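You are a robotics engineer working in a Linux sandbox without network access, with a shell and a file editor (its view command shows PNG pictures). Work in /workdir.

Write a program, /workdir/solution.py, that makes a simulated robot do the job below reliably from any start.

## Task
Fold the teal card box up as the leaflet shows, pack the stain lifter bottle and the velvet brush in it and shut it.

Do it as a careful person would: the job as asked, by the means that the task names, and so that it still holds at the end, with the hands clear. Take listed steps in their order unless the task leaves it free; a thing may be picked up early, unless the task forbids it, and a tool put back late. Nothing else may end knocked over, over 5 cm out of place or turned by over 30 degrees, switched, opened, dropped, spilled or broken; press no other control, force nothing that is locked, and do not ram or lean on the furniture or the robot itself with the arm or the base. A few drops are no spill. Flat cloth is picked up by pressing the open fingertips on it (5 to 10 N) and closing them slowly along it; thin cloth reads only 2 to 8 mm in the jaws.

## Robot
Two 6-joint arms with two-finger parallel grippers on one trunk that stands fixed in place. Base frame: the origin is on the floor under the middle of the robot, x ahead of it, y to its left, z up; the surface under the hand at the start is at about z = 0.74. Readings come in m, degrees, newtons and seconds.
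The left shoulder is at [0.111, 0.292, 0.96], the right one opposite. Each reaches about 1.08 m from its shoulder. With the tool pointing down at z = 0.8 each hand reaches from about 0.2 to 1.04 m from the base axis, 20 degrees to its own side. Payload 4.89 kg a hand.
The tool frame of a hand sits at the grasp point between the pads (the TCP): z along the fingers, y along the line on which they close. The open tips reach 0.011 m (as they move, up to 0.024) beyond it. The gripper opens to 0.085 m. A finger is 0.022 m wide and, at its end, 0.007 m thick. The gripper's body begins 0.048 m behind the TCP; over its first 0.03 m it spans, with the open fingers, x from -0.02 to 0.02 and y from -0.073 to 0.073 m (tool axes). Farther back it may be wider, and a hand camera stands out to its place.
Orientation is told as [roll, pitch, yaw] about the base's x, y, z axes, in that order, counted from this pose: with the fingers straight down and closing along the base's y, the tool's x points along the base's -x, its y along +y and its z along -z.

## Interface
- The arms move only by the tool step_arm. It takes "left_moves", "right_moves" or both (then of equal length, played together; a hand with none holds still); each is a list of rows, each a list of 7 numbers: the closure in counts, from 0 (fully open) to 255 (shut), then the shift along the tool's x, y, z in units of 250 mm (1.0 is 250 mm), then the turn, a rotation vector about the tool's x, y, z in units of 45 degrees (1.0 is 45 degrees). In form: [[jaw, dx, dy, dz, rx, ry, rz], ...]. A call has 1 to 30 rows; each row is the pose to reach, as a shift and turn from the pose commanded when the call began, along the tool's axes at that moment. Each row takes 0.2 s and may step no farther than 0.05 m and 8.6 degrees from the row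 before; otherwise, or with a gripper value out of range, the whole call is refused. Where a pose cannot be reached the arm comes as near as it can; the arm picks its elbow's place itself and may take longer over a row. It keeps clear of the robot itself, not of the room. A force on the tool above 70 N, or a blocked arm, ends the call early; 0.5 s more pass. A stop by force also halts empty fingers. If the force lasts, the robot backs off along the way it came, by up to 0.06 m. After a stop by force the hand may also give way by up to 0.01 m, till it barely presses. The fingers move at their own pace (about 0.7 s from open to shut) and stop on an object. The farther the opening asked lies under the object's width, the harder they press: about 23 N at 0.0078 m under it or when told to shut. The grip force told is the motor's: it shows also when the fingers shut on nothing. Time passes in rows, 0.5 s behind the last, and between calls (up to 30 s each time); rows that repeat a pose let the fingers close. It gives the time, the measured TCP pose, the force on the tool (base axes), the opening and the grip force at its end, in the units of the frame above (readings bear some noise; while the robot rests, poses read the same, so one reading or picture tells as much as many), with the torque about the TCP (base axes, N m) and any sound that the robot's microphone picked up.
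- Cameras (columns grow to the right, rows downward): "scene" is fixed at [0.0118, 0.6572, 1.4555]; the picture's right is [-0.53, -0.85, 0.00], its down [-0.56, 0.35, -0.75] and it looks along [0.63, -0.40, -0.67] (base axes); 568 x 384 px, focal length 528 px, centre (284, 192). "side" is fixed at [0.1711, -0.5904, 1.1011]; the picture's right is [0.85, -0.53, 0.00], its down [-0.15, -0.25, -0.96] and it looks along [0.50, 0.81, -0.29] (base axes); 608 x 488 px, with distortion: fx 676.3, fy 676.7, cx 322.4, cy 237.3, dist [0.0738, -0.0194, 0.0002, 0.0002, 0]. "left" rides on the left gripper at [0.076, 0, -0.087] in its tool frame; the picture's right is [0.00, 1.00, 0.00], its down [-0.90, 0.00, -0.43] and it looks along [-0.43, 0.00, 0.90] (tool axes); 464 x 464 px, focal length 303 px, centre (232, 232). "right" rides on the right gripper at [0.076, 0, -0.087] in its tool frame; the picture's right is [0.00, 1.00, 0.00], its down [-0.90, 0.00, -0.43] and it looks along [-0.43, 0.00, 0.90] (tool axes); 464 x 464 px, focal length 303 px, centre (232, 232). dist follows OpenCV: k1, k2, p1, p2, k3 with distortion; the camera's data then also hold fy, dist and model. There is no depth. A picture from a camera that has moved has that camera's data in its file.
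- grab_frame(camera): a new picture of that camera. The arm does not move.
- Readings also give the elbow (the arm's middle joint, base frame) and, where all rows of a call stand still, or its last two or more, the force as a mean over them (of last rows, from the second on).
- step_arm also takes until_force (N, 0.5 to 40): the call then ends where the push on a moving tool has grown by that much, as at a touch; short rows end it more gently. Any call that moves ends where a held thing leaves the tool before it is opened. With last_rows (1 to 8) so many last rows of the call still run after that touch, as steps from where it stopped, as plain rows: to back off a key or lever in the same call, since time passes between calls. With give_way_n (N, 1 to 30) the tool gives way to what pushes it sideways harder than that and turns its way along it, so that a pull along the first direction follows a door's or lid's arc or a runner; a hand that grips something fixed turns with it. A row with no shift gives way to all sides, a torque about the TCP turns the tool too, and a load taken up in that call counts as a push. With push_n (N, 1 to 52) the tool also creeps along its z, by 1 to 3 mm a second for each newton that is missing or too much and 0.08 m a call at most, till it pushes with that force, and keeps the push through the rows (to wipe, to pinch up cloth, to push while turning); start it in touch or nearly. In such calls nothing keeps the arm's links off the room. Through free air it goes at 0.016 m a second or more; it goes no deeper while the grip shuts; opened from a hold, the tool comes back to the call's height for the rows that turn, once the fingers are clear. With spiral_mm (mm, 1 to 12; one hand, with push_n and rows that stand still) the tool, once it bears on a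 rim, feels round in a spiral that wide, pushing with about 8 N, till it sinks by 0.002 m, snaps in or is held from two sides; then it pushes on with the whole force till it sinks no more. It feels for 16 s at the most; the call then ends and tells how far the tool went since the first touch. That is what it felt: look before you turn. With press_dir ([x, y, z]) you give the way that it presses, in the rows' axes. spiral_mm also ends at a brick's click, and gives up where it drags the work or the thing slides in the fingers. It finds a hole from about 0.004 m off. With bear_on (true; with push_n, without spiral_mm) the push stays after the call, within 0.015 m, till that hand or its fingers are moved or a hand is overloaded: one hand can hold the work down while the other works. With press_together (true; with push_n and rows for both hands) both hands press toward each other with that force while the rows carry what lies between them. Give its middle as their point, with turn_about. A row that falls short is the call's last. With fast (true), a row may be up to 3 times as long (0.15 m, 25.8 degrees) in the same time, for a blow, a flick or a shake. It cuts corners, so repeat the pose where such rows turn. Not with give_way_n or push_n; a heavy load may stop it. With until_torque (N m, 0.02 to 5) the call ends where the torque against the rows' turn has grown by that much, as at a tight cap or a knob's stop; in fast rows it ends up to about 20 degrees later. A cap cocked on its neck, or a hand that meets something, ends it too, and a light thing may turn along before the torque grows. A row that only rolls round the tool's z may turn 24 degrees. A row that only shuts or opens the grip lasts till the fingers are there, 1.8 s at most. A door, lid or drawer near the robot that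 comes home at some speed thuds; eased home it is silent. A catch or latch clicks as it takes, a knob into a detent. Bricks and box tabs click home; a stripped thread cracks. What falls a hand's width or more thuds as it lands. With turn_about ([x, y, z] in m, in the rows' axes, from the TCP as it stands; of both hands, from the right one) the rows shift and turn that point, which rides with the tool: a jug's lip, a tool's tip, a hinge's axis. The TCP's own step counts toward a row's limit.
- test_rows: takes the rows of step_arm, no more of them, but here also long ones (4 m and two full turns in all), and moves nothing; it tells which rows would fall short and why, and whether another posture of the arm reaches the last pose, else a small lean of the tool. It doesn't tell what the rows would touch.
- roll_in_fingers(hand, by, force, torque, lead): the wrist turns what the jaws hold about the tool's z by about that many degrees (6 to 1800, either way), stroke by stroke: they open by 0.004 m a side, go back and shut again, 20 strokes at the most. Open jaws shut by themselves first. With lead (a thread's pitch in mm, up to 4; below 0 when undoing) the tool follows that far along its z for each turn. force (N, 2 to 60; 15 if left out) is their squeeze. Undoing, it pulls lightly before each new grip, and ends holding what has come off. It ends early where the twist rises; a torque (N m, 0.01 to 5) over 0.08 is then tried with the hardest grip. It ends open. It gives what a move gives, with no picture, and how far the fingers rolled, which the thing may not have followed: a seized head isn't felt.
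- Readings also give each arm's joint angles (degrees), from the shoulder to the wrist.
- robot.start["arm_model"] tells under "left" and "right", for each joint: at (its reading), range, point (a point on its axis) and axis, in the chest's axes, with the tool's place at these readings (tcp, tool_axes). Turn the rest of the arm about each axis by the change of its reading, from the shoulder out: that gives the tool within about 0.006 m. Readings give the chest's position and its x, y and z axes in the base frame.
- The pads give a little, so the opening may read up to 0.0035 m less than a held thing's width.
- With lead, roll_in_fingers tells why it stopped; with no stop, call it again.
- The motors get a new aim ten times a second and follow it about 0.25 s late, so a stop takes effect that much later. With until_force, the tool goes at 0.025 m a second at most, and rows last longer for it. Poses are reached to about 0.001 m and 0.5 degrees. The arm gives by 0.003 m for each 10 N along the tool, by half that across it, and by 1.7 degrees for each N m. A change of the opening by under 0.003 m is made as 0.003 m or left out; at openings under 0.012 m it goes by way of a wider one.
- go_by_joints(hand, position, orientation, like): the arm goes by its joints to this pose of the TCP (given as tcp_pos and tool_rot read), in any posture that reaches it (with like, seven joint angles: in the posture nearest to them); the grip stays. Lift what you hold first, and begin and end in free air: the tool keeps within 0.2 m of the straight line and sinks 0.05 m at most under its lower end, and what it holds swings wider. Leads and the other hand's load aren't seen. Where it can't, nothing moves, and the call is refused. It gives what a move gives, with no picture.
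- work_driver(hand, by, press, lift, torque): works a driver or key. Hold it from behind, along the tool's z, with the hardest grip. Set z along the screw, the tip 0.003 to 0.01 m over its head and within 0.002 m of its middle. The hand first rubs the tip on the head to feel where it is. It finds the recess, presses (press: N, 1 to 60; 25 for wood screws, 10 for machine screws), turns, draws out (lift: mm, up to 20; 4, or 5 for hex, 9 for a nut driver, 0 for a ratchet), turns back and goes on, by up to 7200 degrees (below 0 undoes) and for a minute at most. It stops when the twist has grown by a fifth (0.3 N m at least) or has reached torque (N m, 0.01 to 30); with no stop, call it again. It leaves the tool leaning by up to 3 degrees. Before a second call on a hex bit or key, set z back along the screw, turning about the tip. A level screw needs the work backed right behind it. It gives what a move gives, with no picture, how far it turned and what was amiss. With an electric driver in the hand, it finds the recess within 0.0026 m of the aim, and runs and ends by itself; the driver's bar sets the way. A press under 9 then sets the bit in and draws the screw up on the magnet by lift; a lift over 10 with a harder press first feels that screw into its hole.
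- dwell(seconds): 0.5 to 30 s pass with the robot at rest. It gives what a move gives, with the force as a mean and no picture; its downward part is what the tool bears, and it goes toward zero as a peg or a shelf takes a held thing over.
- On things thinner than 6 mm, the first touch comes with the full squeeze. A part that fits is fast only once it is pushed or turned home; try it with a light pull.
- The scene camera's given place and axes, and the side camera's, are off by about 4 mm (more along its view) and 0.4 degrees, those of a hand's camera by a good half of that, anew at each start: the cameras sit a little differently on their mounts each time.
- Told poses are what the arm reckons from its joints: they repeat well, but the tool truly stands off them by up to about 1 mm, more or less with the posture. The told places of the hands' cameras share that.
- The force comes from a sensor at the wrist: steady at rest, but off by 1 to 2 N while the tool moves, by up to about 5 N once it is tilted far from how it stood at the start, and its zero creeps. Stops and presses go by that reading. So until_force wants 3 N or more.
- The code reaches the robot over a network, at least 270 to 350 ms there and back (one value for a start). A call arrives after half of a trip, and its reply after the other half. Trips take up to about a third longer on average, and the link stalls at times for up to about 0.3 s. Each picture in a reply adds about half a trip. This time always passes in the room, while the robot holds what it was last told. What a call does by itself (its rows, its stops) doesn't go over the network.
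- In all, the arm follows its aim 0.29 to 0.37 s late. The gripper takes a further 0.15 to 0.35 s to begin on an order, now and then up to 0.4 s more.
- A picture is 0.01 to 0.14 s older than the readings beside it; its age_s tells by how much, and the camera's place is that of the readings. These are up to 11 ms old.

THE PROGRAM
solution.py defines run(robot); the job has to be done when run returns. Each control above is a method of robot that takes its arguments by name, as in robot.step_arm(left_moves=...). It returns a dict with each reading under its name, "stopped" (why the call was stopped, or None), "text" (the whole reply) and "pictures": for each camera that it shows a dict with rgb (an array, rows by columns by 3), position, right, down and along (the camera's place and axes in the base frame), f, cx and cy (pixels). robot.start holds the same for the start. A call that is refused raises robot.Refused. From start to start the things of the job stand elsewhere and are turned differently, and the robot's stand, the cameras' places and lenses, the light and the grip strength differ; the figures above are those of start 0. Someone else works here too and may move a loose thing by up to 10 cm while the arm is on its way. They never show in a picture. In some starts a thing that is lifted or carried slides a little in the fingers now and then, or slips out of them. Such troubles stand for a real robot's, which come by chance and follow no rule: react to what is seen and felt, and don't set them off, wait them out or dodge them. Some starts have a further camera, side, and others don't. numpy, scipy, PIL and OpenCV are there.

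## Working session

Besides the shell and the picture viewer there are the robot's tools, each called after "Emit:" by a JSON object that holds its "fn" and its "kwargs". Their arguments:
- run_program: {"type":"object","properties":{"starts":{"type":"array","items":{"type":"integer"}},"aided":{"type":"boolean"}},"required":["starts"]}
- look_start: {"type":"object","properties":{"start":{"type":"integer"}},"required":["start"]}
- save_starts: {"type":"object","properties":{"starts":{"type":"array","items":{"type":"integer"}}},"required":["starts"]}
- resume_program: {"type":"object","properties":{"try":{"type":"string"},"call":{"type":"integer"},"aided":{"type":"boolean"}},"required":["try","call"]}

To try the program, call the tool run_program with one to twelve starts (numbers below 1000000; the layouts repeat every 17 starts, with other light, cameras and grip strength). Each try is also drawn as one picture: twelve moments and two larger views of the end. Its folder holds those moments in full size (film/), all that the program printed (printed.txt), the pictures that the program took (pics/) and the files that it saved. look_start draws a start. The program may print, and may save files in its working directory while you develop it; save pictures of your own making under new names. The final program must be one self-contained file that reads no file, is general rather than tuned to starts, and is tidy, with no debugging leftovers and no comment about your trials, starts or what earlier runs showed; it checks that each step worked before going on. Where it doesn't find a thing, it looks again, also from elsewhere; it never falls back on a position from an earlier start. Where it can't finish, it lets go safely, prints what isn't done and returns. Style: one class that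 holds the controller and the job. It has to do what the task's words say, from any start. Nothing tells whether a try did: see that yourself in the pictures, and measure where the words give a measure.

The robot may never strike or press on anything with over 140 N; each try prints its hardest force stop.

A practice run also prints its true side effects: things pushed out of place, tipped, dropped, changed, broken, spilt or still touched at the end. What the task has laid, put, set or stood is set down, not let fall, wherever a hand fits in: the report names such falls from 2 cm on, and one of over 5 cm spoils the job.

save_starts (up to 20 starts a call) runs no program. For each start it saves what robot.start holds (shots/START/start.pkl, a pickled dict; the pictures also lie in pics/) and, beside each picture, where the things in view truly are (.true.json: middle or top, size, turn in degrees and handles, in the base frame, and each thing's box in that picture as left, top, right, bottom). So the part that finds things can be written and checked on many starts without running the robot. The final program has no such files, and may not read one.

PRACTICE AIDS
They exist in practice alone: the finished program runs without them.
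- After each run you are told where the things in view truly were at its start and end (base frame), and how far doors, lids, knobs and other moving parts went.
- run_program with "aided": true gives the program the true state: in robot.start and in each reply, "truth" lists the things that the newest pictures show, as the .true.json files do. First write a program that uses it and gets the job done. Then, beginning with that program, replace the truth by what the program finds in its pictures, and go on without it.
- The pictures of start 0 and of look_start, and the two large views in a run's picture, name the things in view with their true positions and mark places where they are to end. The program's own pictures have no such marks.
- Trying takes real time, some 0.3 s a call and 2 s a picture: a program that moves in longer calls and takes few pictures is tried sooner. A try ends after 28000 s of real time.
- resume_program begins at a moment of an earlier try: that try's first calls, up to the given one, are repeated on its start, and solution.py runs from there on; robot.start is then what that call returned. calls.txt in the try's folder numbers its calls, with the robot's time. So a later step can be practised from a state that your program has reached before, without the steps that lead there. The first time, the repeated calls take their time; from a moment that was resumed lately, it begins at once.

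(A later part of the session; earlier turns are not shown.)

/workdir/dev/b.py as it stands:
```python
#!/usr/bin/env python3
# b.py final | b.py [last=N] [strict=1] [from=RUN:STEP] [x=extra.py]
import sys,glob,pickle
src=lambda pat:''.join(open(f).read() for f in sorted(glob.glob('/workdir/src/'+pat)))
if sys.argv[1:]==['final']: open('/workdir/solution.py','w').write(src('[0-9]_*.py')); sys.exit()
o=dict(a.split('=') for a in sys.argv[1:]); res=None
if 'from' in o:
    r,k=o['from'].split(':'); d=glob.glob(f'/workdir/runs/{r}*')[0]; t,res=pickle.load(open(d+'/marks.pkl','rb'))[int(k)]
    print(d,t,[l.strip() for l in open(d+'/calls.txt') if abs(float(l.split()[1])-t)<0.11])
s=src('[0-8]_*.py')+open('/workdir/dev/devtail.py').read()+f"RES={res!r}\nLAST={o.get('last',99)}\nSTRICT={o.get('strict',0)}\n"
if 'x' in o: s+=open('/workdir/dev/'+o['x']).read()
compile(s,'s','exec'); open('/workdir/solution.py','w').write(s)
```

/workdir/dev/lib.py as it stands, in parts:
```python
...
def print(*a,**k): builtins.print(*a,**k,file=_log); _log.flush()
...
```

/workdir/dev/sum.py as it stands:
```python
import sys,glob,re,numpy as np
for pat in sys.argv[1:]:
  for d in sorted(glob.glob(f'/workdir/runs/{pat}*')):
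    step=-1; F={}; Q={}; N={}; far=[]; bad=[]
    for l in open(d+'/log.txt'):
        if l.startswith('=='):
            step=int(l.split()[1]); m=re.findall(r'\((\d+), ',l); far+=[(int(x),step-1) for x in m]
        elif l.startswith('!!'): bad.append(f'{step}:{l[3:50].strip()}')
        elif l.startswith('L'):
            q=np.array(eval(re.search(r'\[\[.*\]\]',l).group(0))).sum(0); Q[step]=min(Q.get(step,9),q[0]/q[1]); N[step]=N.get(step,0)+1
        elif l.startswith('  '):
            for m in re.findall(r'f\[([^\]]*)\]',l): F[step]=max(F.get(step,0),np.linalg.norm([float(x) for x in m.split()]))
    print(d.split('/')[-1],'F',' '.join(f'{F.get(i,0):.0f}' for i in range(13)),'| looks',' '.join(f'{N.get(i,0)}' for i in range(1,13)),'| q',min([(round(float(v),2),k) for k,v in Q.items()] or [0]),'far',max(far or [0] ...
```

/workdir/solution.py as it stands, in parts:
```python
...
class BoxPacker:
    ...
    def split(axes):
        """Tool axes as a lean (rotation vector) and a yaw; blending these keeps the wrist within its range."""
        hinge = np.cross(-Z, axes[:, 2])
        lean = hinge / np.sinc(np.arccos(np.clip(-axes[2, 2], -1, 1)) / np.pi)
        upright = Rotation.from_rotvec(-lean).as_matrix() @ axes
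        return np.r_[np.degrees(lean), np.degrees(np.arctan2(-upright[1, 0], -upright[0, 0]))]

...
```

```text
truly, at the end (base frame, m): teal card box middle [0.673, 0.3, 0.741], turned -169.0 degrees; stain lifter bottle middle [0.705, 0.307, 0.753], turned 101.0 degrees; teal card box inside top [0.673, 0.298, 0.743], turned -169.0 degrees; velvet brush middle [0.64, 0.287, 0.754], turned -79.0 degrees; teal card box lid middle [0.674, 0.294, 0.786], turned to 94.3 degrees (shut 90.0, open 0.0); teal card box wall top middle [0.658, 0.375, 0.789], turned to 91.2 degrees (shut 90.0, open 0.0); teal card box inner wall middle [0.659, 0.371, 0.766], turned to 87.9 degrees (shut 90.0, open 0.0); teal card box back wall middle [0.688, 0.222, 0.766], turned to 88.1 degrees (shut 90.0, open 0.0); teal card box lid flap middle [0.66, 0.367, 0.764], turned to 85.5 degrees (shut 90.0, open 0.0); teal card box left lid wing middle [0.758, 0.312, 0.768], turned to 92.8 degrees (shut 90.0, open 0.0); teal card box right lid wing middle [0.588, 0.279, 0.768], turned to 89.9 degrees (shut 90.0, open 0.0); teal card box front wall middle [0.658, 0.378, 0.766], turned to 89.4 degrees (shut 90.0, open 0.0); teal card box left side middle [0.763, 0.318, 0.766], turned to 89.6 degrees (shut 90.0, open 0.0); teal card box right side middle [0.583, 0.283, 0.766], turned to 89.6 degrees (shut 90.0, open 0.0); teal card box left back ear middle [0.751, 0.238, 0.766], turned to 90.0 degrees (shut 90.0, open 0.0); teal card box right back ear middle [0.624, 0.213, 0.766], turned to 89.7 degrees (shut 90.0, open 0.0)
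truly, parts that move: teal card box right lid wing turns from 90 (shut) to 0 (open) degrees: 0 at the start, 0 to 162.8 on the way, 89.9 at the end; teal card box lid flap turns from 90 (shut) to 0 (open) degrees: 0 at the start, -0.1 to 117.6 on the way, 85.5 at the end; teal card box right front ear turns from 90 (shut) to 0 (open) degrees: -0 at the start, -44.7 to 158.6 on the way, 89.6 at the end; teal card box lid turns from 90 (shut) to 0 (open) degrees: -0 at the start, -0.6 to 94.3 on the way, 94.3 at the end; teal card box right side turns from 90 (shut) to 0 (open) degrees: 0 at the start, 0 to 150.8 on the way, 89.6 at the end; teal card box right back ear turns from 90 (shut) to 0 (open) degrees: 0 at the start, -44.7 to 159.7 on the way, 89.7 at the end; teal card box back wall turns from 90 (shut) to 0 (open) degrees: 0 at the start, -1.1 to 91.5 on the way, 88.1 at the end; teal card box left lid wing turns from 90 (shut) to 0 (open) degrees: 0 at the start, 0 to 160 on the way, 92.8 at the end
The box is folded, packed and shut.

start 11113: the program ran to its end; ended at 906 s after 362 calls; force stops 0; side effects: none; picture: runs/069_start11113/film.png
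truly, at the start (base frame, m): teal card box middle [0.626, 0.386, 0.741], turned -174.0 degrees; stain lifter bottle middle [0.75, 0.716, 0.75], turned 28.0 degrees; teal card box inside top [0.626, 0.384, 0.743], turned -174.0 degrees; velvet brush middle [0.732, -0.018, 0.751], turned -162.0 degrees; teal card box lid flap middle [0.657, 0.093, 0.741], turned to 0.0 degrees (shut 90.0, open 0.0); teal card box right lid wing middle [0.543, 0.172, 0.741], turned to 0.0 degrees (shut 90.0, open 0.0); teal card box right front ear middle [0.5, 0.478, 0.741], turned to -0.0 degrees (shut 90.0, open 0.0); teal card box lid middle [0.647, 0.186, 0.741], turned to 0.0 degrees (shut 90.0, open 0.0); teal card box inner wall middle [0.61, 0.543, 0.741], turned to 0.0 degrees (shut 90.0, open 0.0); teal card box wall top middle [0.613, 0.516, 0.741], turned to -0.0 degrees (shut 90.0, open 0.0); teal card box front wall middle [0.615, 0.489, 0.741], turned to -0.0 degrees (shut 90.0, open 0.0); teal card box right side middle [0.511, 0.374, 0.741], turned to 0.0 degrees (shut 90.0, open 0.0); teal card box right back ear middle [0.522, 0.272, 0.741], turned to 0.0 degrees (shut 90.0, open 0.0); teal card box left lid wing middle [0.752, 0.194, 0.741], turned to 0.0 degrees (shut 90.0, open 0.0); teal card box back wall middle [0.637, 0.283, 0.741], turned to -0.0 degrees (shut 90.0, open 0.0); teal card box left front ear middle [0.73, 0.502, 0.741], turned to -0.0 degrees (shut 90.0, open 0.0)
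truly, at the end (base frame, m): teal card box middle [0.666, 0.308, 0.741], turned -178.0 degrees; stain lifter bottle middle [0.698, 0.306, 0.753], turned -88.0 degrees; teal card box inside top [0.666, 0.306, 0.743], turned -178.0 degrees; velvet brush middle [0.632, 0.301, 0.754], turned -88.0 degrees; teal card box lid middle [0.666, 0.301, 0.786], turned to 94.6 degrees (shut 90.0, open 0.0); teal card box wall top middle [0.664, 0.384, 0.79], turned to 90.5 degrees (shut 90.0, open 0.0); teal card box inner wall middle [0.664, 0.38, 0.766], turned to 88.6 degrees (shut 90.0, open 0.0); teal card box lid flap middle [0.664, 0.376, 0.763], turned to 85.1 degrees (shut 90.0, open 0.0); teal card box back wall middle [0.668, 0.228, 0.766], turned to 87.9 degrees (shut 90.0, open 0.0); teal card box left lid wing middle [0.752, 0.306, 0.768], turned to 92.7 degrees (shut 90.0, open 0.0); teal card box front wall middle [0.664, 0.387, 0.766], turned to 89.4 degrees (shut 90.0, open 0.0); teal card box right lid wing middle [0.579, 0.301, 0.768], turned to 89.4 degrees (shut 90.0, open 0.0); teal card box left side middle [0.758, 0.311, 0.766], turned to 89.6 degrees (shut 90.0, open 0.0); teal card box right side middle [0.574, 0.305, 0.766], turned to 89.6 degrees (shut 90.0, open 0.0); teal card box left back ear middle [0.733, 0.234, 0.766], turned to 89.6 degrees (shut 90.0, open 0.0); teal card box right back ear middle [0.604, 0.23, 0.766], turned to 89.4 degrees (shut 90.0, open 0.0)
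truly, parts that move: teal card box lid flap turns from 90 (shut) to 0 (open) degrees: 0 at the start, -0.2 to 120.1 on the way, 85.1 at the end; teal card box right lid wing turns from 90 (shut) to 0 (open) degrees: 0 at the start, 0 to 162.1 on the way, 89.4 at the end; teal card box right front ear turns from 90 (shut) to 0 (open) degrees: -0 at the start, -44.6 to 158.4 on the way, 89.6 at the end; teal card box lid turns from 90 (shut) to 0 (open) degrees: 0 at the start, -0.7 to 94.6 on the way, 94.6 at the end; teal card box inner wall turns from 90 (shut) to 0 (open) degrees: 0 at the start, 0 to 103.4 on the way, 88.6 at the end; teal card box wall top turns from 90 (shut) to 0 (open) degrees: -0 at the start, -0.3 to 96.7 on the way, 90.5 at the end; teal card box front wall turns from 90 (shut) to 0 (open) degrees: -0 at the start, -0.1 to 90.7 on the way, 89.4 at the end; teal card box right side turns from 90 (shut) to 0 (open) degrees: 0 at the start, 0 to 150.8 on the way, 89.6 at the end
The box is folded, packed and shut.

start 11132: the program ran to its end; ended at 748 s after 312 calls; force stops 0; side effects: none; picture: runs/069_start11132/film.png
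truly, at the start (base frame, m): teal card box middle [0.639, 0.345, 0.741], turned 167.0 degrees; stain lifter bottle middle [0.569, 0.613, 0.75], turned 117.0 degrees; teal card box inside top [0.639, 0.343, 0.743], turned 167.0 degrees; velvet brush middle [0.81, -0.065, 0.751], turned -104.0 degrees; teal card box right front ear middle [0.551, 0.473, 0.741], turned to -0.0 degrees (shut 90.0, open 0.0); scrap tray middle [0.535, 0.765, 0.755], turned -90.0 degrees; teal card box inner wall middle [0.675, 0.498, 0.741], turned to 0.0 degrees (shut 90.0, open 0.0); teal card box wall top middle [0.669, 0.472, 0.741], turned to -0.0 degrees (shut 90.0, open 0.0); teal card box front wall middle [0.663, 0.445, 0.741], turned to -0.0 degrees (shut 90.0, open 0.0); teal card box right side middle [0.527, 0.371, 0.741], turned to 0.0 degrees (shut 90.0, open 0.0); edge foam block middle [0.655, 0.907, 0.832], turned -90.0 degrees; teal card box right back ear middle [0.504, 0.271, 0.741], turned to 0.0 degrees (shut 90.0, open 0.0); frame block middle [0.655, 0.907, 0.779], turned -90.0 degrees; teal card box left front ear middle [0.776, 0.421, 0.741], turned to -0.0 degrees (shut 90.0, open 0.0); teal card box back wall middle [0.616, 0.244, 0.741], turned to -0.0 degrees (shut 90.0, open 0.0); teal card box left side middle [0.752, 0.318, 0.741], turned to 0.0 degrees (shut 90.0, open 0.0)
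truly, at the end (base frame, m): teal card box middle [0.649, 0.319, 0.741], turned -180.0 degrees; stain lifter bottle middle [0.682, 0.318, 0.753], turned 90.0 degrees; teal card box inside top [0.649, 0.317, 0.743], turned -180.0 degrees; velvet brush middle [0.615, 0.312, 0.754], turned -90.0 degrees; teal card box lid middle [0.649, 0.312, 0.786], turned to 94.3 degrees (shut 90.0, open 0.0); teal card box wall top middle [0.649, 0.395, 0.789], turned to 91.2 degrees (shut 90.0, open 0.0); teal card box inner wall middle [0.649, 0.391, 0.766], turned to 87.9 degrees (shut 90.0, open 0.0); teal card box lid flap middle [0.649, 0.387, 0.764], turned to 85.5 degrees (shut 90.0, open 0.0); teal card box back wall middle [0.649, 0.239, 0.766], turned to 88.0 degrees (shut 90.0, open 0.0); teal card box right lid wing middle [0.562, 0.314, 0.768], turned to 89.9 degrees (shut 90.0, open 0.0); teal card box left lid wing middle [0.735, 0.315, 0.768], turned to 93.1 degrees (shut 90.0, open 0.0); teal card box front wall middle [0.649, 0.398, 0.766], turned to 89.4 degrees (shut 90.0, open 0.0); teal card box right side middle [0.558, 0.319, 0.766], turned to 89.6 degrees (shut 90.0, open 0.0); teal card box left side middle [0.741, 0.319, 0.766], turned to 89.6 degrees (shut 90.0, open 0.0); teal card box right back ear middle [0.585, 0.243, 0.766], turned to 89.9 degrees (shut 90.0, open 0.0); teal card box left back ear middle [0.714, 0.243, 0.766], turned to 89.9 degrees (shut 90.0, open 0.0)
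truly, parts that move: teal card box right front ear turns from 90 (shut) to 0 (open) degrees: -0 at the start, -36.6 to 158.7 on the way, 89.6 at the end; teal card box inner wall turns from 90 (shut) to 0 (open) degrees: 0 at the start, 0 to 105.9 on the way, 87.9 at the end; teal card box wall top turns from 90 (shut) to 0 (open) degrees: -0 at the start, -0.2 to 96.1 on the way, 91.2 at the end; teal card box front wall turns from 90 (shut) to 0 (open) degrees: -0 at the start, -0.1 to 90.6 on the way, 89.4 at the end; teal card box right side turns from 90 (shut) to 0 (open) degrees: 0 at the start, 0 to 148.8 on the way, 89.6 at the end; teal card box right back ear turns from 90 (shut) to 0 (open) degrees: 0 at the start, -36.5 to 161 on the way, 89.9 at the end; teal card box left front ear turns from 90 (shut) to 0 (open) degrees: -0 at the start, -25.4 to 158.3 on the way, 89.6 at the end; teal card box back wall turns from 90 (shut) to 0 (open) degrees: -0 at the start, -0.5 to 91.4 on the way, 88 at the end
The box is folded, packed and shut.

start 11151: the program ran to its end; ended at 1041 s after 483 calls; force stops 0; side effects: none; picture: runs/069_start11151/film.png
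truly, at the start (base frame, m): teal card box middle [0.671, 0.406, 0.741], turned 155.0 degrees; stain lifter bottle middle [0.573, 0.697, 0.75], turned -74.0 degrees; teal card box inside top [0.67, 0.404, 0.743], turned 155.0 degrees; velvet brush middle [0.774, 0.057, 0.751], turned -162.0 degrees; teal card box lid flap middle [0.548, 0.138, 0.741], turned to 0.0 degrees (shut 90.0, open 0.0); teal card box left lid wing middle [0.681, 0.176, 0.741], turned to 0.0 degrees (shut 90.0, open 0.0); teal card box lid middle [0.587, 0.223, 0.741], turned to 0.0 degrees (shut 90.0, open 0.0); teal card box right lid wing middle [0.49, 0.264, 0.741], turned to 0.0 degrees (shut 90.0, open 0.0); teal card box back wall middle [0.628, 0.312, 0.741], turned to -0.0 degrees (shut 90.0, open 0.0); scrap tray middle [0.585, 0.865, 0.755], turned -90.0 degrees; teal card box left back ear middle [0.733, 0.264, 0.741], turned to 0.0 degrees (shut 90.0, open 0.0); teal card box right back ear middle [0.523, 0.361, 0.741], turned to 0.0 degrees (shut 90.0, open 0.0)
truly, at the end (base frame, m): teal card box middle [0.665, 0.3, 0.741], turned -179.0 degrees; stain lifter bottle middle [0.698, 0.298, 0.753], turned -89.0 degrees; teal card box inside top [0.665, 0.298, 0.743], turned -179.0 degrees; velvet brush middle [0.63, 0.301, 0.754], turned -90.0 degrees; teal card box lid middle [0.665, 0.295, 0.786], turned to 92.8 degrees (shut 90.0, open 0.0); teal card box wall top middle [0.664, 0.376, 0.789], turned to 91.0 degrees (shut 90.0, open 0.0); teal card box inner wall middle [0.664, 0.372, 0.766], turned to 88.2 degrees (shut 90.0, open 0.0); teal card box lid flap middle [0.664, 0.369, 0.764], turned to 87.3 degrees (shut 90.0, open 0.0); teal card box front wall middle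 [0.664, 0.379, 0.766], turned to 89.4 degrees (shut 90.0, open 0.0); teal card box back wall middle [0.666, 0.221, 0.766], turned to 89.6 degrees (shut 90.0, open 0.0); teal card box left lid wing middle [0.751, 0.298, 0.768], turned to 93.3 degrees (shut 90.0, open 0.0); teal card box right lid wing middle [0.578, 0.296, 0.768], turned to 89.8 degrees (shut 90.0, open 0.0); teal card box right side middle [0.573, 0.299, 0.766], turned to 89.5 degrees (shut 90.0, open 0.0); teal card box left side middle [0.756, 0.301, 0.766], turned to 89.5 degrees (shut 90.0, open 0.0); teal card box right front ear middle [0.601, 0.375, 0.766], turned to 89.6 degrees (shut 90.0, open 0.0); teal card box left front ear middle [0.726, 0.377, 0.766], turned to 89.6 degrees (shut 90.0, open 0.0)
truly, parts that move: teal card box lid flap turns from 90 (shut) to 0 (open) degrees: 0 at the start, -0.1 to 118.8 on the way, 87.3 at the end; teal card box left lid wing turns from 90 (shut) to 0 (open) degrees: 0 at the start, 0 to 160.7 on the way, 93.3 at the end; teal card box lid turns from 90 (shut) to 0 (open) degrees: 0 at the start, -0.6 to 92.8 on the way, 92.8 at the end; teal card box right lid wing turns from 90 (shut) to 0 (open) degrees: 0 at the start, 0 to 161.6 on the way, 89.8 at the end; teal card box back wall turns from 90 (shut) to 0 (open) degrees: -0 at the start, -0.1 to 91.5 on the way, 89.6 at the end; teal card box left back ear turns from 90 (shut) to 0 (open) degrees: 0 at the start, -27 to 160.8 on the way, 89.6 at the end; teal card box right back ear turns from 90 (shut) to 0 (open) degrees: 0 at the start, -34.3 to 160.7 on the way, 89.6 at the end; teal card box right front ear turns from 90 (shut) to 0 (open) degrees: -0 at the start, -34.3 to 158 on the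 way, 89.6 at the end
Trying to lay the blank where the hands have room: stopped in row 6 (right hand): the held thing left the tool; the commanded pose is now the measured one
The box is folded, packed and shut.

start 11170: the program ran to its end; ended at 794 s after 329 calls; force stops 0; side effects: none; picture: runs/069_start11170/film.png
truly, at the start (base frame, m): teal card box middle [0.718, 0.077, 0.741], turned 15.0 degrees; stain lifter bottle middle [0.716, 0.642, 0.75], turned -169.0 degrees; teal card box inside top [0.718, 0.078, 0.743], turned 15.0 degrees; velvet brush middle [0.512, 0.099, 0.751], turned -62.0 degrees; teal card box left side middle [0.607, 0.047, 0.741], turned to 0.0 degrees (shut 90.0, open 0.0); teal card box left front ear middle [0.634, -0.055, 0.741], turned to -0.0 degrees (shut 90.0, open 0.0); teal card box left back ear middle [0.58, 0.146, 0.741], turned to 0.0 degrees (shut 90.0, open 0.0); teal card box front wall middle [0.745, -0.023, 0.741], turned to -0.0 degrees (shut 90.0, open 0.0); teal card box wall top middle [0.752, -0.049, 0.741], turned to -0.0 degrees (shut 90.0, open 0.0); teal card box back wall middle [0.692, 0.176, 0.741], turned to -0.0 degrees (shut 90.0, open 0.0); teal card box lid flap middle [0.642, 0.361, 0.741], turned to 0.0 degrees (shut 90.0, open 0.0); teal card box inner wall middle [0.759, -0.075, 0.741], turned to 0.0 degrees (shut 90.0, open 0.0); teal card box left lid wing middle [0.564, 0.247, 0.741], turned to 0.0 degrees (shut 90.0, open 0.0); scrap tray middle [0.535, 0.715, 0.755], turned -90.0 degrees; teal card box lid middle [0.666, 0.271, 0.741], turned to 0.0 degrees (shut 90.0, open 0.0); teal card box right side middle [0.83, 0.107, 0.741], turned to 0.0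 degrees (shut 90.0, open 0.0)
truly, at the end (base frame, m): teal card box middle [0.687, 0.042, 0.741], turned 1.0 degrees; stain lifter bottle middle [0.718, 0.048, 0.753], turned 91.0 degrees; teal card box inside top [0.687, 0.044, 0.743], turned 1.0 degrees; velvet brush middle [0.651, 0.044, 0.754], turned -89.0 degrees; teal card box lid middle [0.687, 0.047, 0.786], turned to 93.2 degrees (shut 90.0, open 0.0); teal card box wall top middle [0.688, -0.034, 0.789], turned to 91.0 degrees (shut 90.0, open 0.0); teal card box inner wall middle [0.688, -0.03, 0.766], turned to 88.1 degrees (shut 90.0, open 0.0); teal card box lid flap middle [0.688, -0.027, 0.763], turned to 86.9 degrees (shut 90.0, open 0.0); teal card box back wall middle [0.685, 0.121, 0.766], turned to 89.4 degrees (shut 90.0, open 0.0); teal card box front wall middle [0.688, -0.037, 0.766], turned to 89.4 degrees (shut 90.0, open 0.0); teal card box right lid wing middle [0.772, 0.047, 0.768], turned to 93.6 degrees (shut 90.0, open 0.0); teal card box left lid wing middle [0.599, 0.043, 0.768], turned to 88.9 degrees (shut 90.0, open 0.0); teal card box left side middle [0.595, 0.04, 0.766], turned to 89.5 degrees (shut 90.0, open 0.0); teal card box right side middle [0.778, 0.044, 0.766], turned to 89.5 degrees (shut 90.0, open 0.0); teal card box left back ear middle [0.62, 0.116, 0.766], turned to 89.6 degrees (shut 90.0, open 0.0); teal card box right back ear middle [0.75, 0.119, 0.766], turned to 89.5 degrees (shut 90.0, open 0.0)
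truly, parts that move: teal card box left side turns from 90 (shut) to 0 (open) degrees: 0 at the start, 0 to 148.3 on the way, 89.5 at the end; teal card box left front ear turns from 90 (shut) to 0 (open) degrees: -0 at the start, -34.4 to 159.3 on the way, 89.6 at the end; teal card box left back ear turns from 90 (shut) to 0 (open) degrees: 0 at the start, -34.3 to 160.8 on the way, 89.6 at the end; teal card box front wall turns from 90 (shut) to 0 (open) degrees: -0 at the start, -0.1 to 90.7 on the way, 89.4 at the end; teal card box wall top turns from 90 (shut) to 0 (open) degrees: -0 at the start, -0.1 to 93 on the way, 91 at the end; teal card box back wall turns from 90 (shut) to 0 (open) degrees: -0 at the start, -1 to 91.4 on the way, 89.4 at the end; teal card box lid flap turns from 90 (shut) to 0 (open) degrees: 0 at the start, 0 to 117.1 on the way, 86.9 at the end; teal card box inner wall turns from 90 (shut) to 0 (open) degrees: 0 at the start, 0 to 106.5 on the way, 88.1 at the end
The box is folded, packed and shut.
```

```bash
cd /workdir && python3 dev/sum.py 069; awk '/^== 1 /,/^== 2 /' runs/069_start11151/log.txt | cut -c1-170 | grep -v '^  ' | head -70; grep -n 'brush@\|bottle@' runs/069_start11151/log.txt | cut -c1-200 | head -30
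```

```text
069_start10999 F 5 14 51 2 11 34 30 53 26 3 1 3 23 | looks 3 7 4 3 2 5 3 10 2 2 2 3 | q (0.97, 4) far (804, 2)
069_start11018 F 6 11 35 2 8 37 29 41 33 2 2 3 24 | looks 5 8 4 3 2 5 3 12 2 2 2 3 | q (0.92, 5) far (787, 5)
069_start11037 F 7 11 37 1 6 38 32 45 35 2 2 3 26 | looks 3 7 4 3 2 5 3 11 2 2 2 3 | q (0.94, 4) far (735, 5)
069_start11056 F 7 12 36 1 13 38 27 38 32 3 2 5 25 | looks 3 8 4 3 2 5 3 11 2 2 2 3 | q (0.96, 4) far (794, 5)
069_start11075 F 5 12 33 1 9 35 28 36 35 2 1 2 27 | looks 3 8 4 3 2 5 3 11 2 2 2 3 | q (0.91, 5) far (789, 5)
069_start11094 F 5 11 38 2 12 39 33 44 31 5 2 4 31 | looks 3 9 4 3 2 5 3 11 2 2 2 3 | q (0.93, 5) far (808, 0)
069_start11113 F 5 12 35 1 12 33 28 35 36 3 1 1 27 | looks 4 9 4 3 2 5 3 13 2 2 2 3 | q (0.94, 4) far (791, 5)
069_start11132 F 7 12 37 2 11 39 32 39 33 2 1 2 28 | looks 2 7 4 3 2 5 3 11 2 2 2 3 | q (0.97, 4) far (786, 5)
069_start11151 F 5 11 34 2 11 36 30 44 31 2 2 2 27 | looks 4 8 4 3 2 5 3 12 2 2 5 3 | q (0.97, 5) far (801, 11) 1:stopped in row 6 (right hand): the held thing l
069_start11170 F 6 14 47 2 11 36 31 49 26 2 2 1 22 | looks 4 7 4 3 2 5 3 10 2 2 2 3 | q (0.95, 8) far (800, 2)
== 1 lay the blank where the hands have room 58.4 before: [(609, 36.2), (739, 38.0)]
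L1 err [ 0.1  1.4 -0.2] [[146, 146], [123, 123]]   0.2s
plan [670.6 404.7 155.2] [666.  304.7 180. ]
spot brush [773.9  56.3] 17.5 1.0 [-0.1 -0.7] -0.5
!! stopped in row 6 (right hand): the held thing left the tool; the commanded pose is now the measured one
== 1 lay the blank where the hands have room 90.6 before: [(598, 63.3), (768, 89.2)]
L2 err [ 0.1  1.2 -0.2] [[146, 146], [123, 123]]   0.2s
plan [670.6 404.8 155.2] [666.  304.8 180. ]
L3 err [0.2 1.5 0. ] [[103, 103], [106, 106]]   0.2s
plan [667.4 358.2 167.4] [660.  308.2 180. ]
L4 err [-0.1  1.4  0.1] [[103, 103], [125, 125]]   0.2s
plan [658.4 309.8 179.7] [658.4 309.8 179.7]
== 2 fold up the sides 125.6 before: [(598, 93.3), (768, 90.6)]
2:     3.0 B [550.1 579.6 295.3] f[0.6 0.2 0.5] g85 F [550.1  19.8 295.3] f[-0.2 -0.2  0.4] g85  bottle@[573. 697. 750.] y-74.0 t0  brush@[774.  57. 751.] y-162.0 t0  
33:    83.0 B [239.5 273.8  18.1] f[ 0.2 -0.4 -1. ] g38   brush@[774.  55. 767.] y-163.0 t0  
34:    85.4 B [282.  295.4  69. ] f[-0.2 -0.2  0.2]   brush@[822. -19. 751.] y-156.0 t180  stopped in row 6 (right hand): the held thing left the tool; the comma
300:   735.1 F [ -87.3 -395.4   17.7] f[ 0.4 -0.5 -0.9] g44  bottle@[572. 697. 766.] y-74.0 t0  
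301:   743.2 F [30.4  2.2 72. ] f[ 1.  -0.6 -0.5] g44  bottle@[694. 301. 821.] y-90.0 t0  
302:   746.9 F [32.9  2.5  4.7] f[0.3 0.2 0.7] g44  bottle@[697. 301. 754.] y-89.0 t0  
336:   822.6 B [149.9 319.3   1.9] f[ 0.4 -0.5  0. ] g38   brush@[821. -15. 751.] y-156.0 t180  
337:   824.0 B [149.8 319.3  17.8] f[ 0.4 -0.3 -1.1] g38   brush@[821. -15. 767.] y-156.0 t180  
338:   825.7 B [153.6 311.3  67.7] f[ 0.1 -0.2 -0.5] g38   brush@[825.  -8. 817.] y-165.0 t180  
339:   829.3 B [153.2 313.2   2. ] f[ 0.1 -0.5  1.4] g38   brush@[824. -10. 751.] y-166.0 t180  
375:   913.5 B [152.3 311.4  21.4] f[-0.1 -0.2 -1.2] g38   brush@[825.  -8. 767.] y-167.0 t180  
376:   922.6 B [-36.    3.3  76.4] f[-0.2 -0.3 -0.9] g38   brush@[628. 303. 822.] y-90.0 t180  
377:   926.3 B [-34.9   2.4   8.6] f[ 0.3 -0.7  2.2] g38   brush@[629. 304. 754.] y-90.0 t180  
```

View /workdir/runs/069_start11151/film.png

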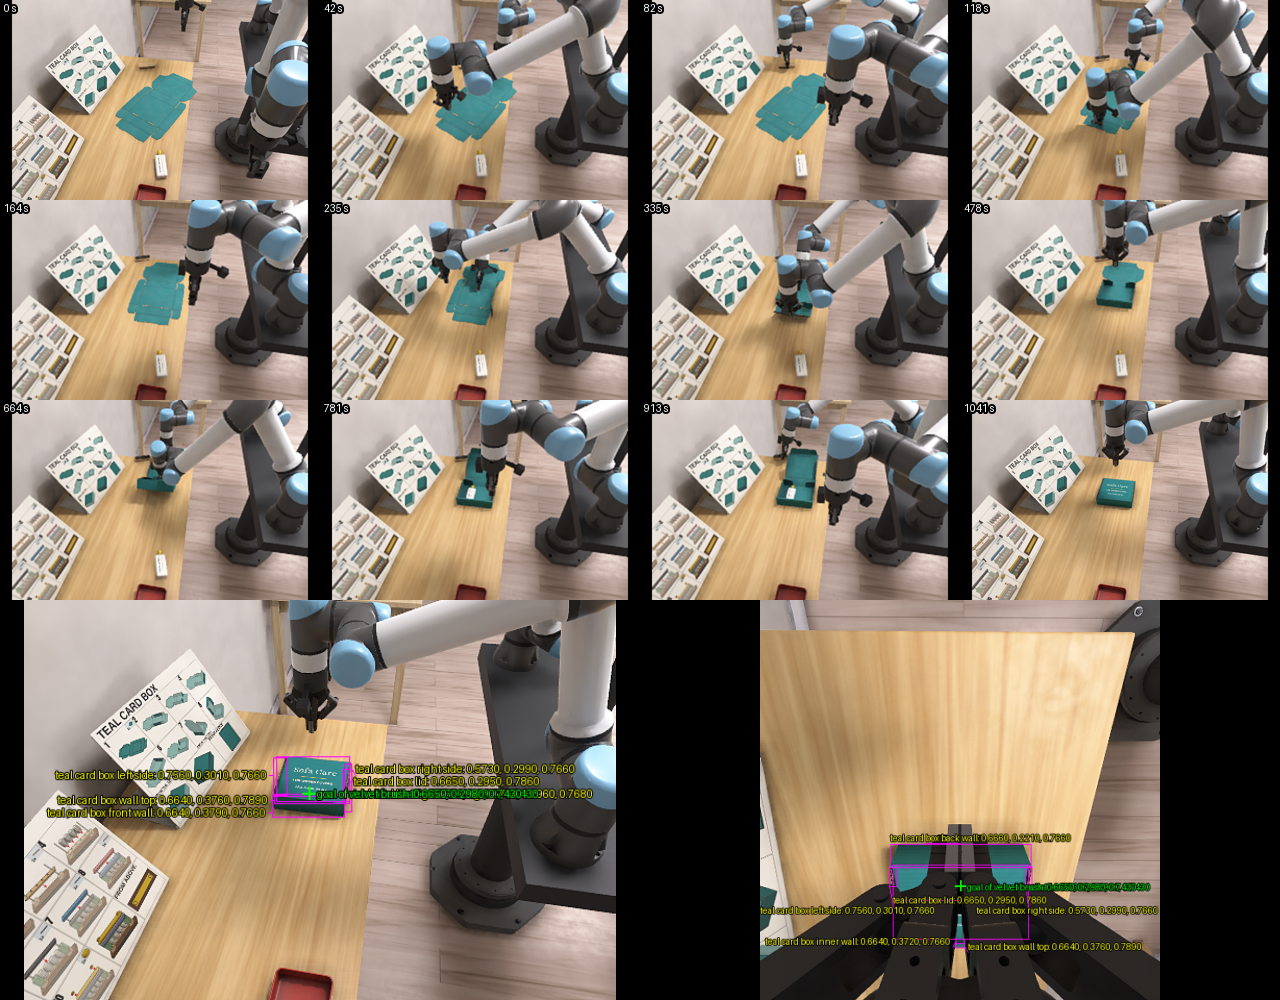

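```bash
cd /workdir && cp -r src src_069 && python3 dev/b.py final && cat > dev/lint.py <<'E'
import ast,re,collections
s=open('/workdir/solution.py').read(); t=ast.parse(s)
loads=collections.Counter(n.id for n in ast.walk(t) if isinstance(n,ast.Name) and isinstance(n.ctx,ast.Load))
attrs=collections.Counter(n.attr for n in ast.walk(t) if isinstance(n,ast.Attribute) and isinstance(n.ctx,ast.Load))
for n in ast.walk(t):
    if isinstance(n,(ast.Import,ast.ImportFrom)):
        for a in n.names:
            if not loads[a.asname or a.name]: print('unused import',a.name)
    if isinstance(n,ast.FunctionDef):
        if not loads[n.name] and not attrs[n.name]: print('unused def',n.name)
        L={x.id for x in ast.walk(n) if isinstance(x,ast.Name) and isinstance(x.ctx,ast.Load)}
        for x in ast.walk(n):
            if isinstance(x,ast.Name) and isinstance(x.ctx,ast.Store) and x.id not in L and x.id!='_': print('unused local',n.name,x.id)
        for a in n.args.args:
            if a.arg not in L: print('unused arg',n.name,a.arg)
    if isinstance(n,ast.Attribute) and isinstance(n.ctx,ast.Store) and not attrs[n.attr]: print('unused attr',n.attr)
for n in t.body:
    if isinstance(n,ast.Assign):
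        for x in ast.walk(n.targets[0]):
            if isinstance(x,ast.Name) and not loads[x.id]: print('unused const',x.id)
print([ (i+1,len(l)) for i,l in enumerate(s.split('\n')) if len(l)>120])
print(re.findall(r'.*(?:truth|debug|TODO|open\(|trial|start \d).*',s))
print([n.name for n in ast.walk(t) if isinstance(n,ast.FunctionDef) and n.col_offset==4 and not ast.get_docstring(n)])
E
python3 dev/lint.py; cat dev/ed.py
```

```text
unused def __init__
unused arg outline self
unused arg clearance self
[(70, 126), (80, 124), (82, 126), (176, 123), (179, 127), (264, 122), (427, 127), (457, 122), (507, 127), (535, 124), (553, 122), (569, 121), (663, 124), (668, 127), (688, 127), (697, 124), (709, 124), (931, 123), (936, 124), (953, 123), (1020, 124)]
['        def misses(matches, trial):', '            state = {**self.state, **dict(zip(keys, trial))}']
['__init__', 'steps_of_job', 'measured', 'force', 'gap', 'grip', 'go', 'project', 'silhouette', 'between', 'look_with_both', 'fold_sides', 'fold_front_ears', 'fold_back_ears', 'fold_lid']
def sub(p,*pairs):
    p='/workdir/src/'+p; s=open(p).read()
    for a,b in pairs:
        assert s.count(a)>=1,(p,a); s=s.replace(a,b)
    open(p,'w').write(s)
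def between(p,a,b,new):
    p='/workdir/src/'+p; s=open(p).read(); i=s.index(a); j=s.index(b,i+1) if b else len(s); open(p,'w').write(s[:i]+new+s[j:])
```

```bash
cd /workdir && awk 'length>120 {print FILENAME": "FNR": "$0}' src/*.py
```

```text
src/0_head.py: 70:         "back ear": (which + " side", (0, 75.7), Y, [(94.5, 75.7), (137.5, 75.7), (137.5, 110.5), (127.5, 130), (94.5, 130)]),
src/0_head.py: 80: ROLL = [dict(zip(("front wall", "wall top", "inner wall"), angles)) for angles in ((45, 7, 19), (53, 55, 35), (90, 90, 90))]
src/0_head.py: 82: LID = [dict(zip(("back wall", "lid", "flap"), angles)) for angles in ((88, 93, 87), (88, 78, 85), (70, 55, 70), (50, 50, 70))]
src/2_motion.py: 18:         bearing = np.arctan2(wrist[..., 1], wrist[..., 0]) + side * np.arcsin(133 / np.hypot(wrist[..., 0], wrist[..., 1]))
src/2_motion.py: 21:         return np.linalg.norm(wrist + 133 * side * across - 100 * link / np.linalg.norm(link, axis=-1, keepdims=True), axis=-1)
src/2_motion.py: 106:         return [self.pose(hand, origin + basis @ place, basis @ r * flip, point * flip) for place, r in zip(places, each)]
src/3_vision.py: 144:             return np.concatenate([((self.project(view, self.on_box(owners, points, state), state) - targets) * normals).sum(1)
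src/3_vision.py: 174:             spread = {name: 10 if name in doubtful else 4 for name in PANELS if name in doubtful or self.state[name] != 0}
src/4_room.py: 45:         self.edge = vec(np.median(ROOM[wood.argmax(0), 0, 0][wood.any(0)]), np.median(ROOM[0, wood.argmax(1), 1][wood.any(1)]))
src/4_room.py: 73:                 sides += [-side * mean_along(rise, side * normal * depth / 2, way, span, span // 7 + 1) for side in (-1, 1)]
src/4_room.py: 91:         """Middle and heading of a tumbled item: the bottle shows as a pale streak, the brush's bristles as a dark one."""
src/5_prepare.py: 4:         searches = [(distance_transform_edt(distance_transform_edt(~self.bare) < 25) > 22, 0.5, ITEMS[name][4] - leeway)]
src/5_prepare.py: 98:         return middle + np.array(both_sides((length / 2, -width / 2), (length / 2, width / 2))) @ turn(Z, heading)[:2, :2].T
src/5_prepare.py: 103:         return lambda points: map_coordinates(field, np.moveaxis((points - ROOM[0, 0]) / CELL, -1, 0), order=1, mode="nearest")
src/5_prepare.py: 123:             return np.maximum(self.stretch(hand, tips, np.c_[-sin(lean) * along, np.full(len(options), -cos(lean))]) - SPAN, 0)
src/5_prepare.py: 132:         cost += 3 * (excess(self.fore, 157, -10, 85) + excess(self.fore, 0, 165, 85, -25) + excess(self.aft, 0, -85, 15, 35)
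src/5_prepare.py: 144:         return {**self.state, **{key: self.state[key] + share * (goal[key] - self.state[key]) for key in ("x", "y", "yaw")}}
src/6_fold.py: 79:                 self.go(hand, [arc(a) for a in np.linspace(top, 50, 6)[1:]] + [at(length * cos(50) + 5, 65)], axes, corner)
src/6_fold.py: 84:                         + [at(arm * cos(a), arm * sin(a) - 0.5) for a in np.linspace(0, 50, 8)[1:]], axes, corner, pace=5.5)
src/6_fold.py: 101:                 return sign * (94 - 42 * sin(angle) + 13 * cos(angle)), way * (75.7 + 42 * cos(angle) + 13 * sin(angle)), z
src/6_fold.py: 168:             move(aft, (-46, 80), (-43, 65), (-41, 52), (-42, 40), (-48, 28), (-55, 19), (-58, 15), (-58, 4), pace=3, wait=1)
```

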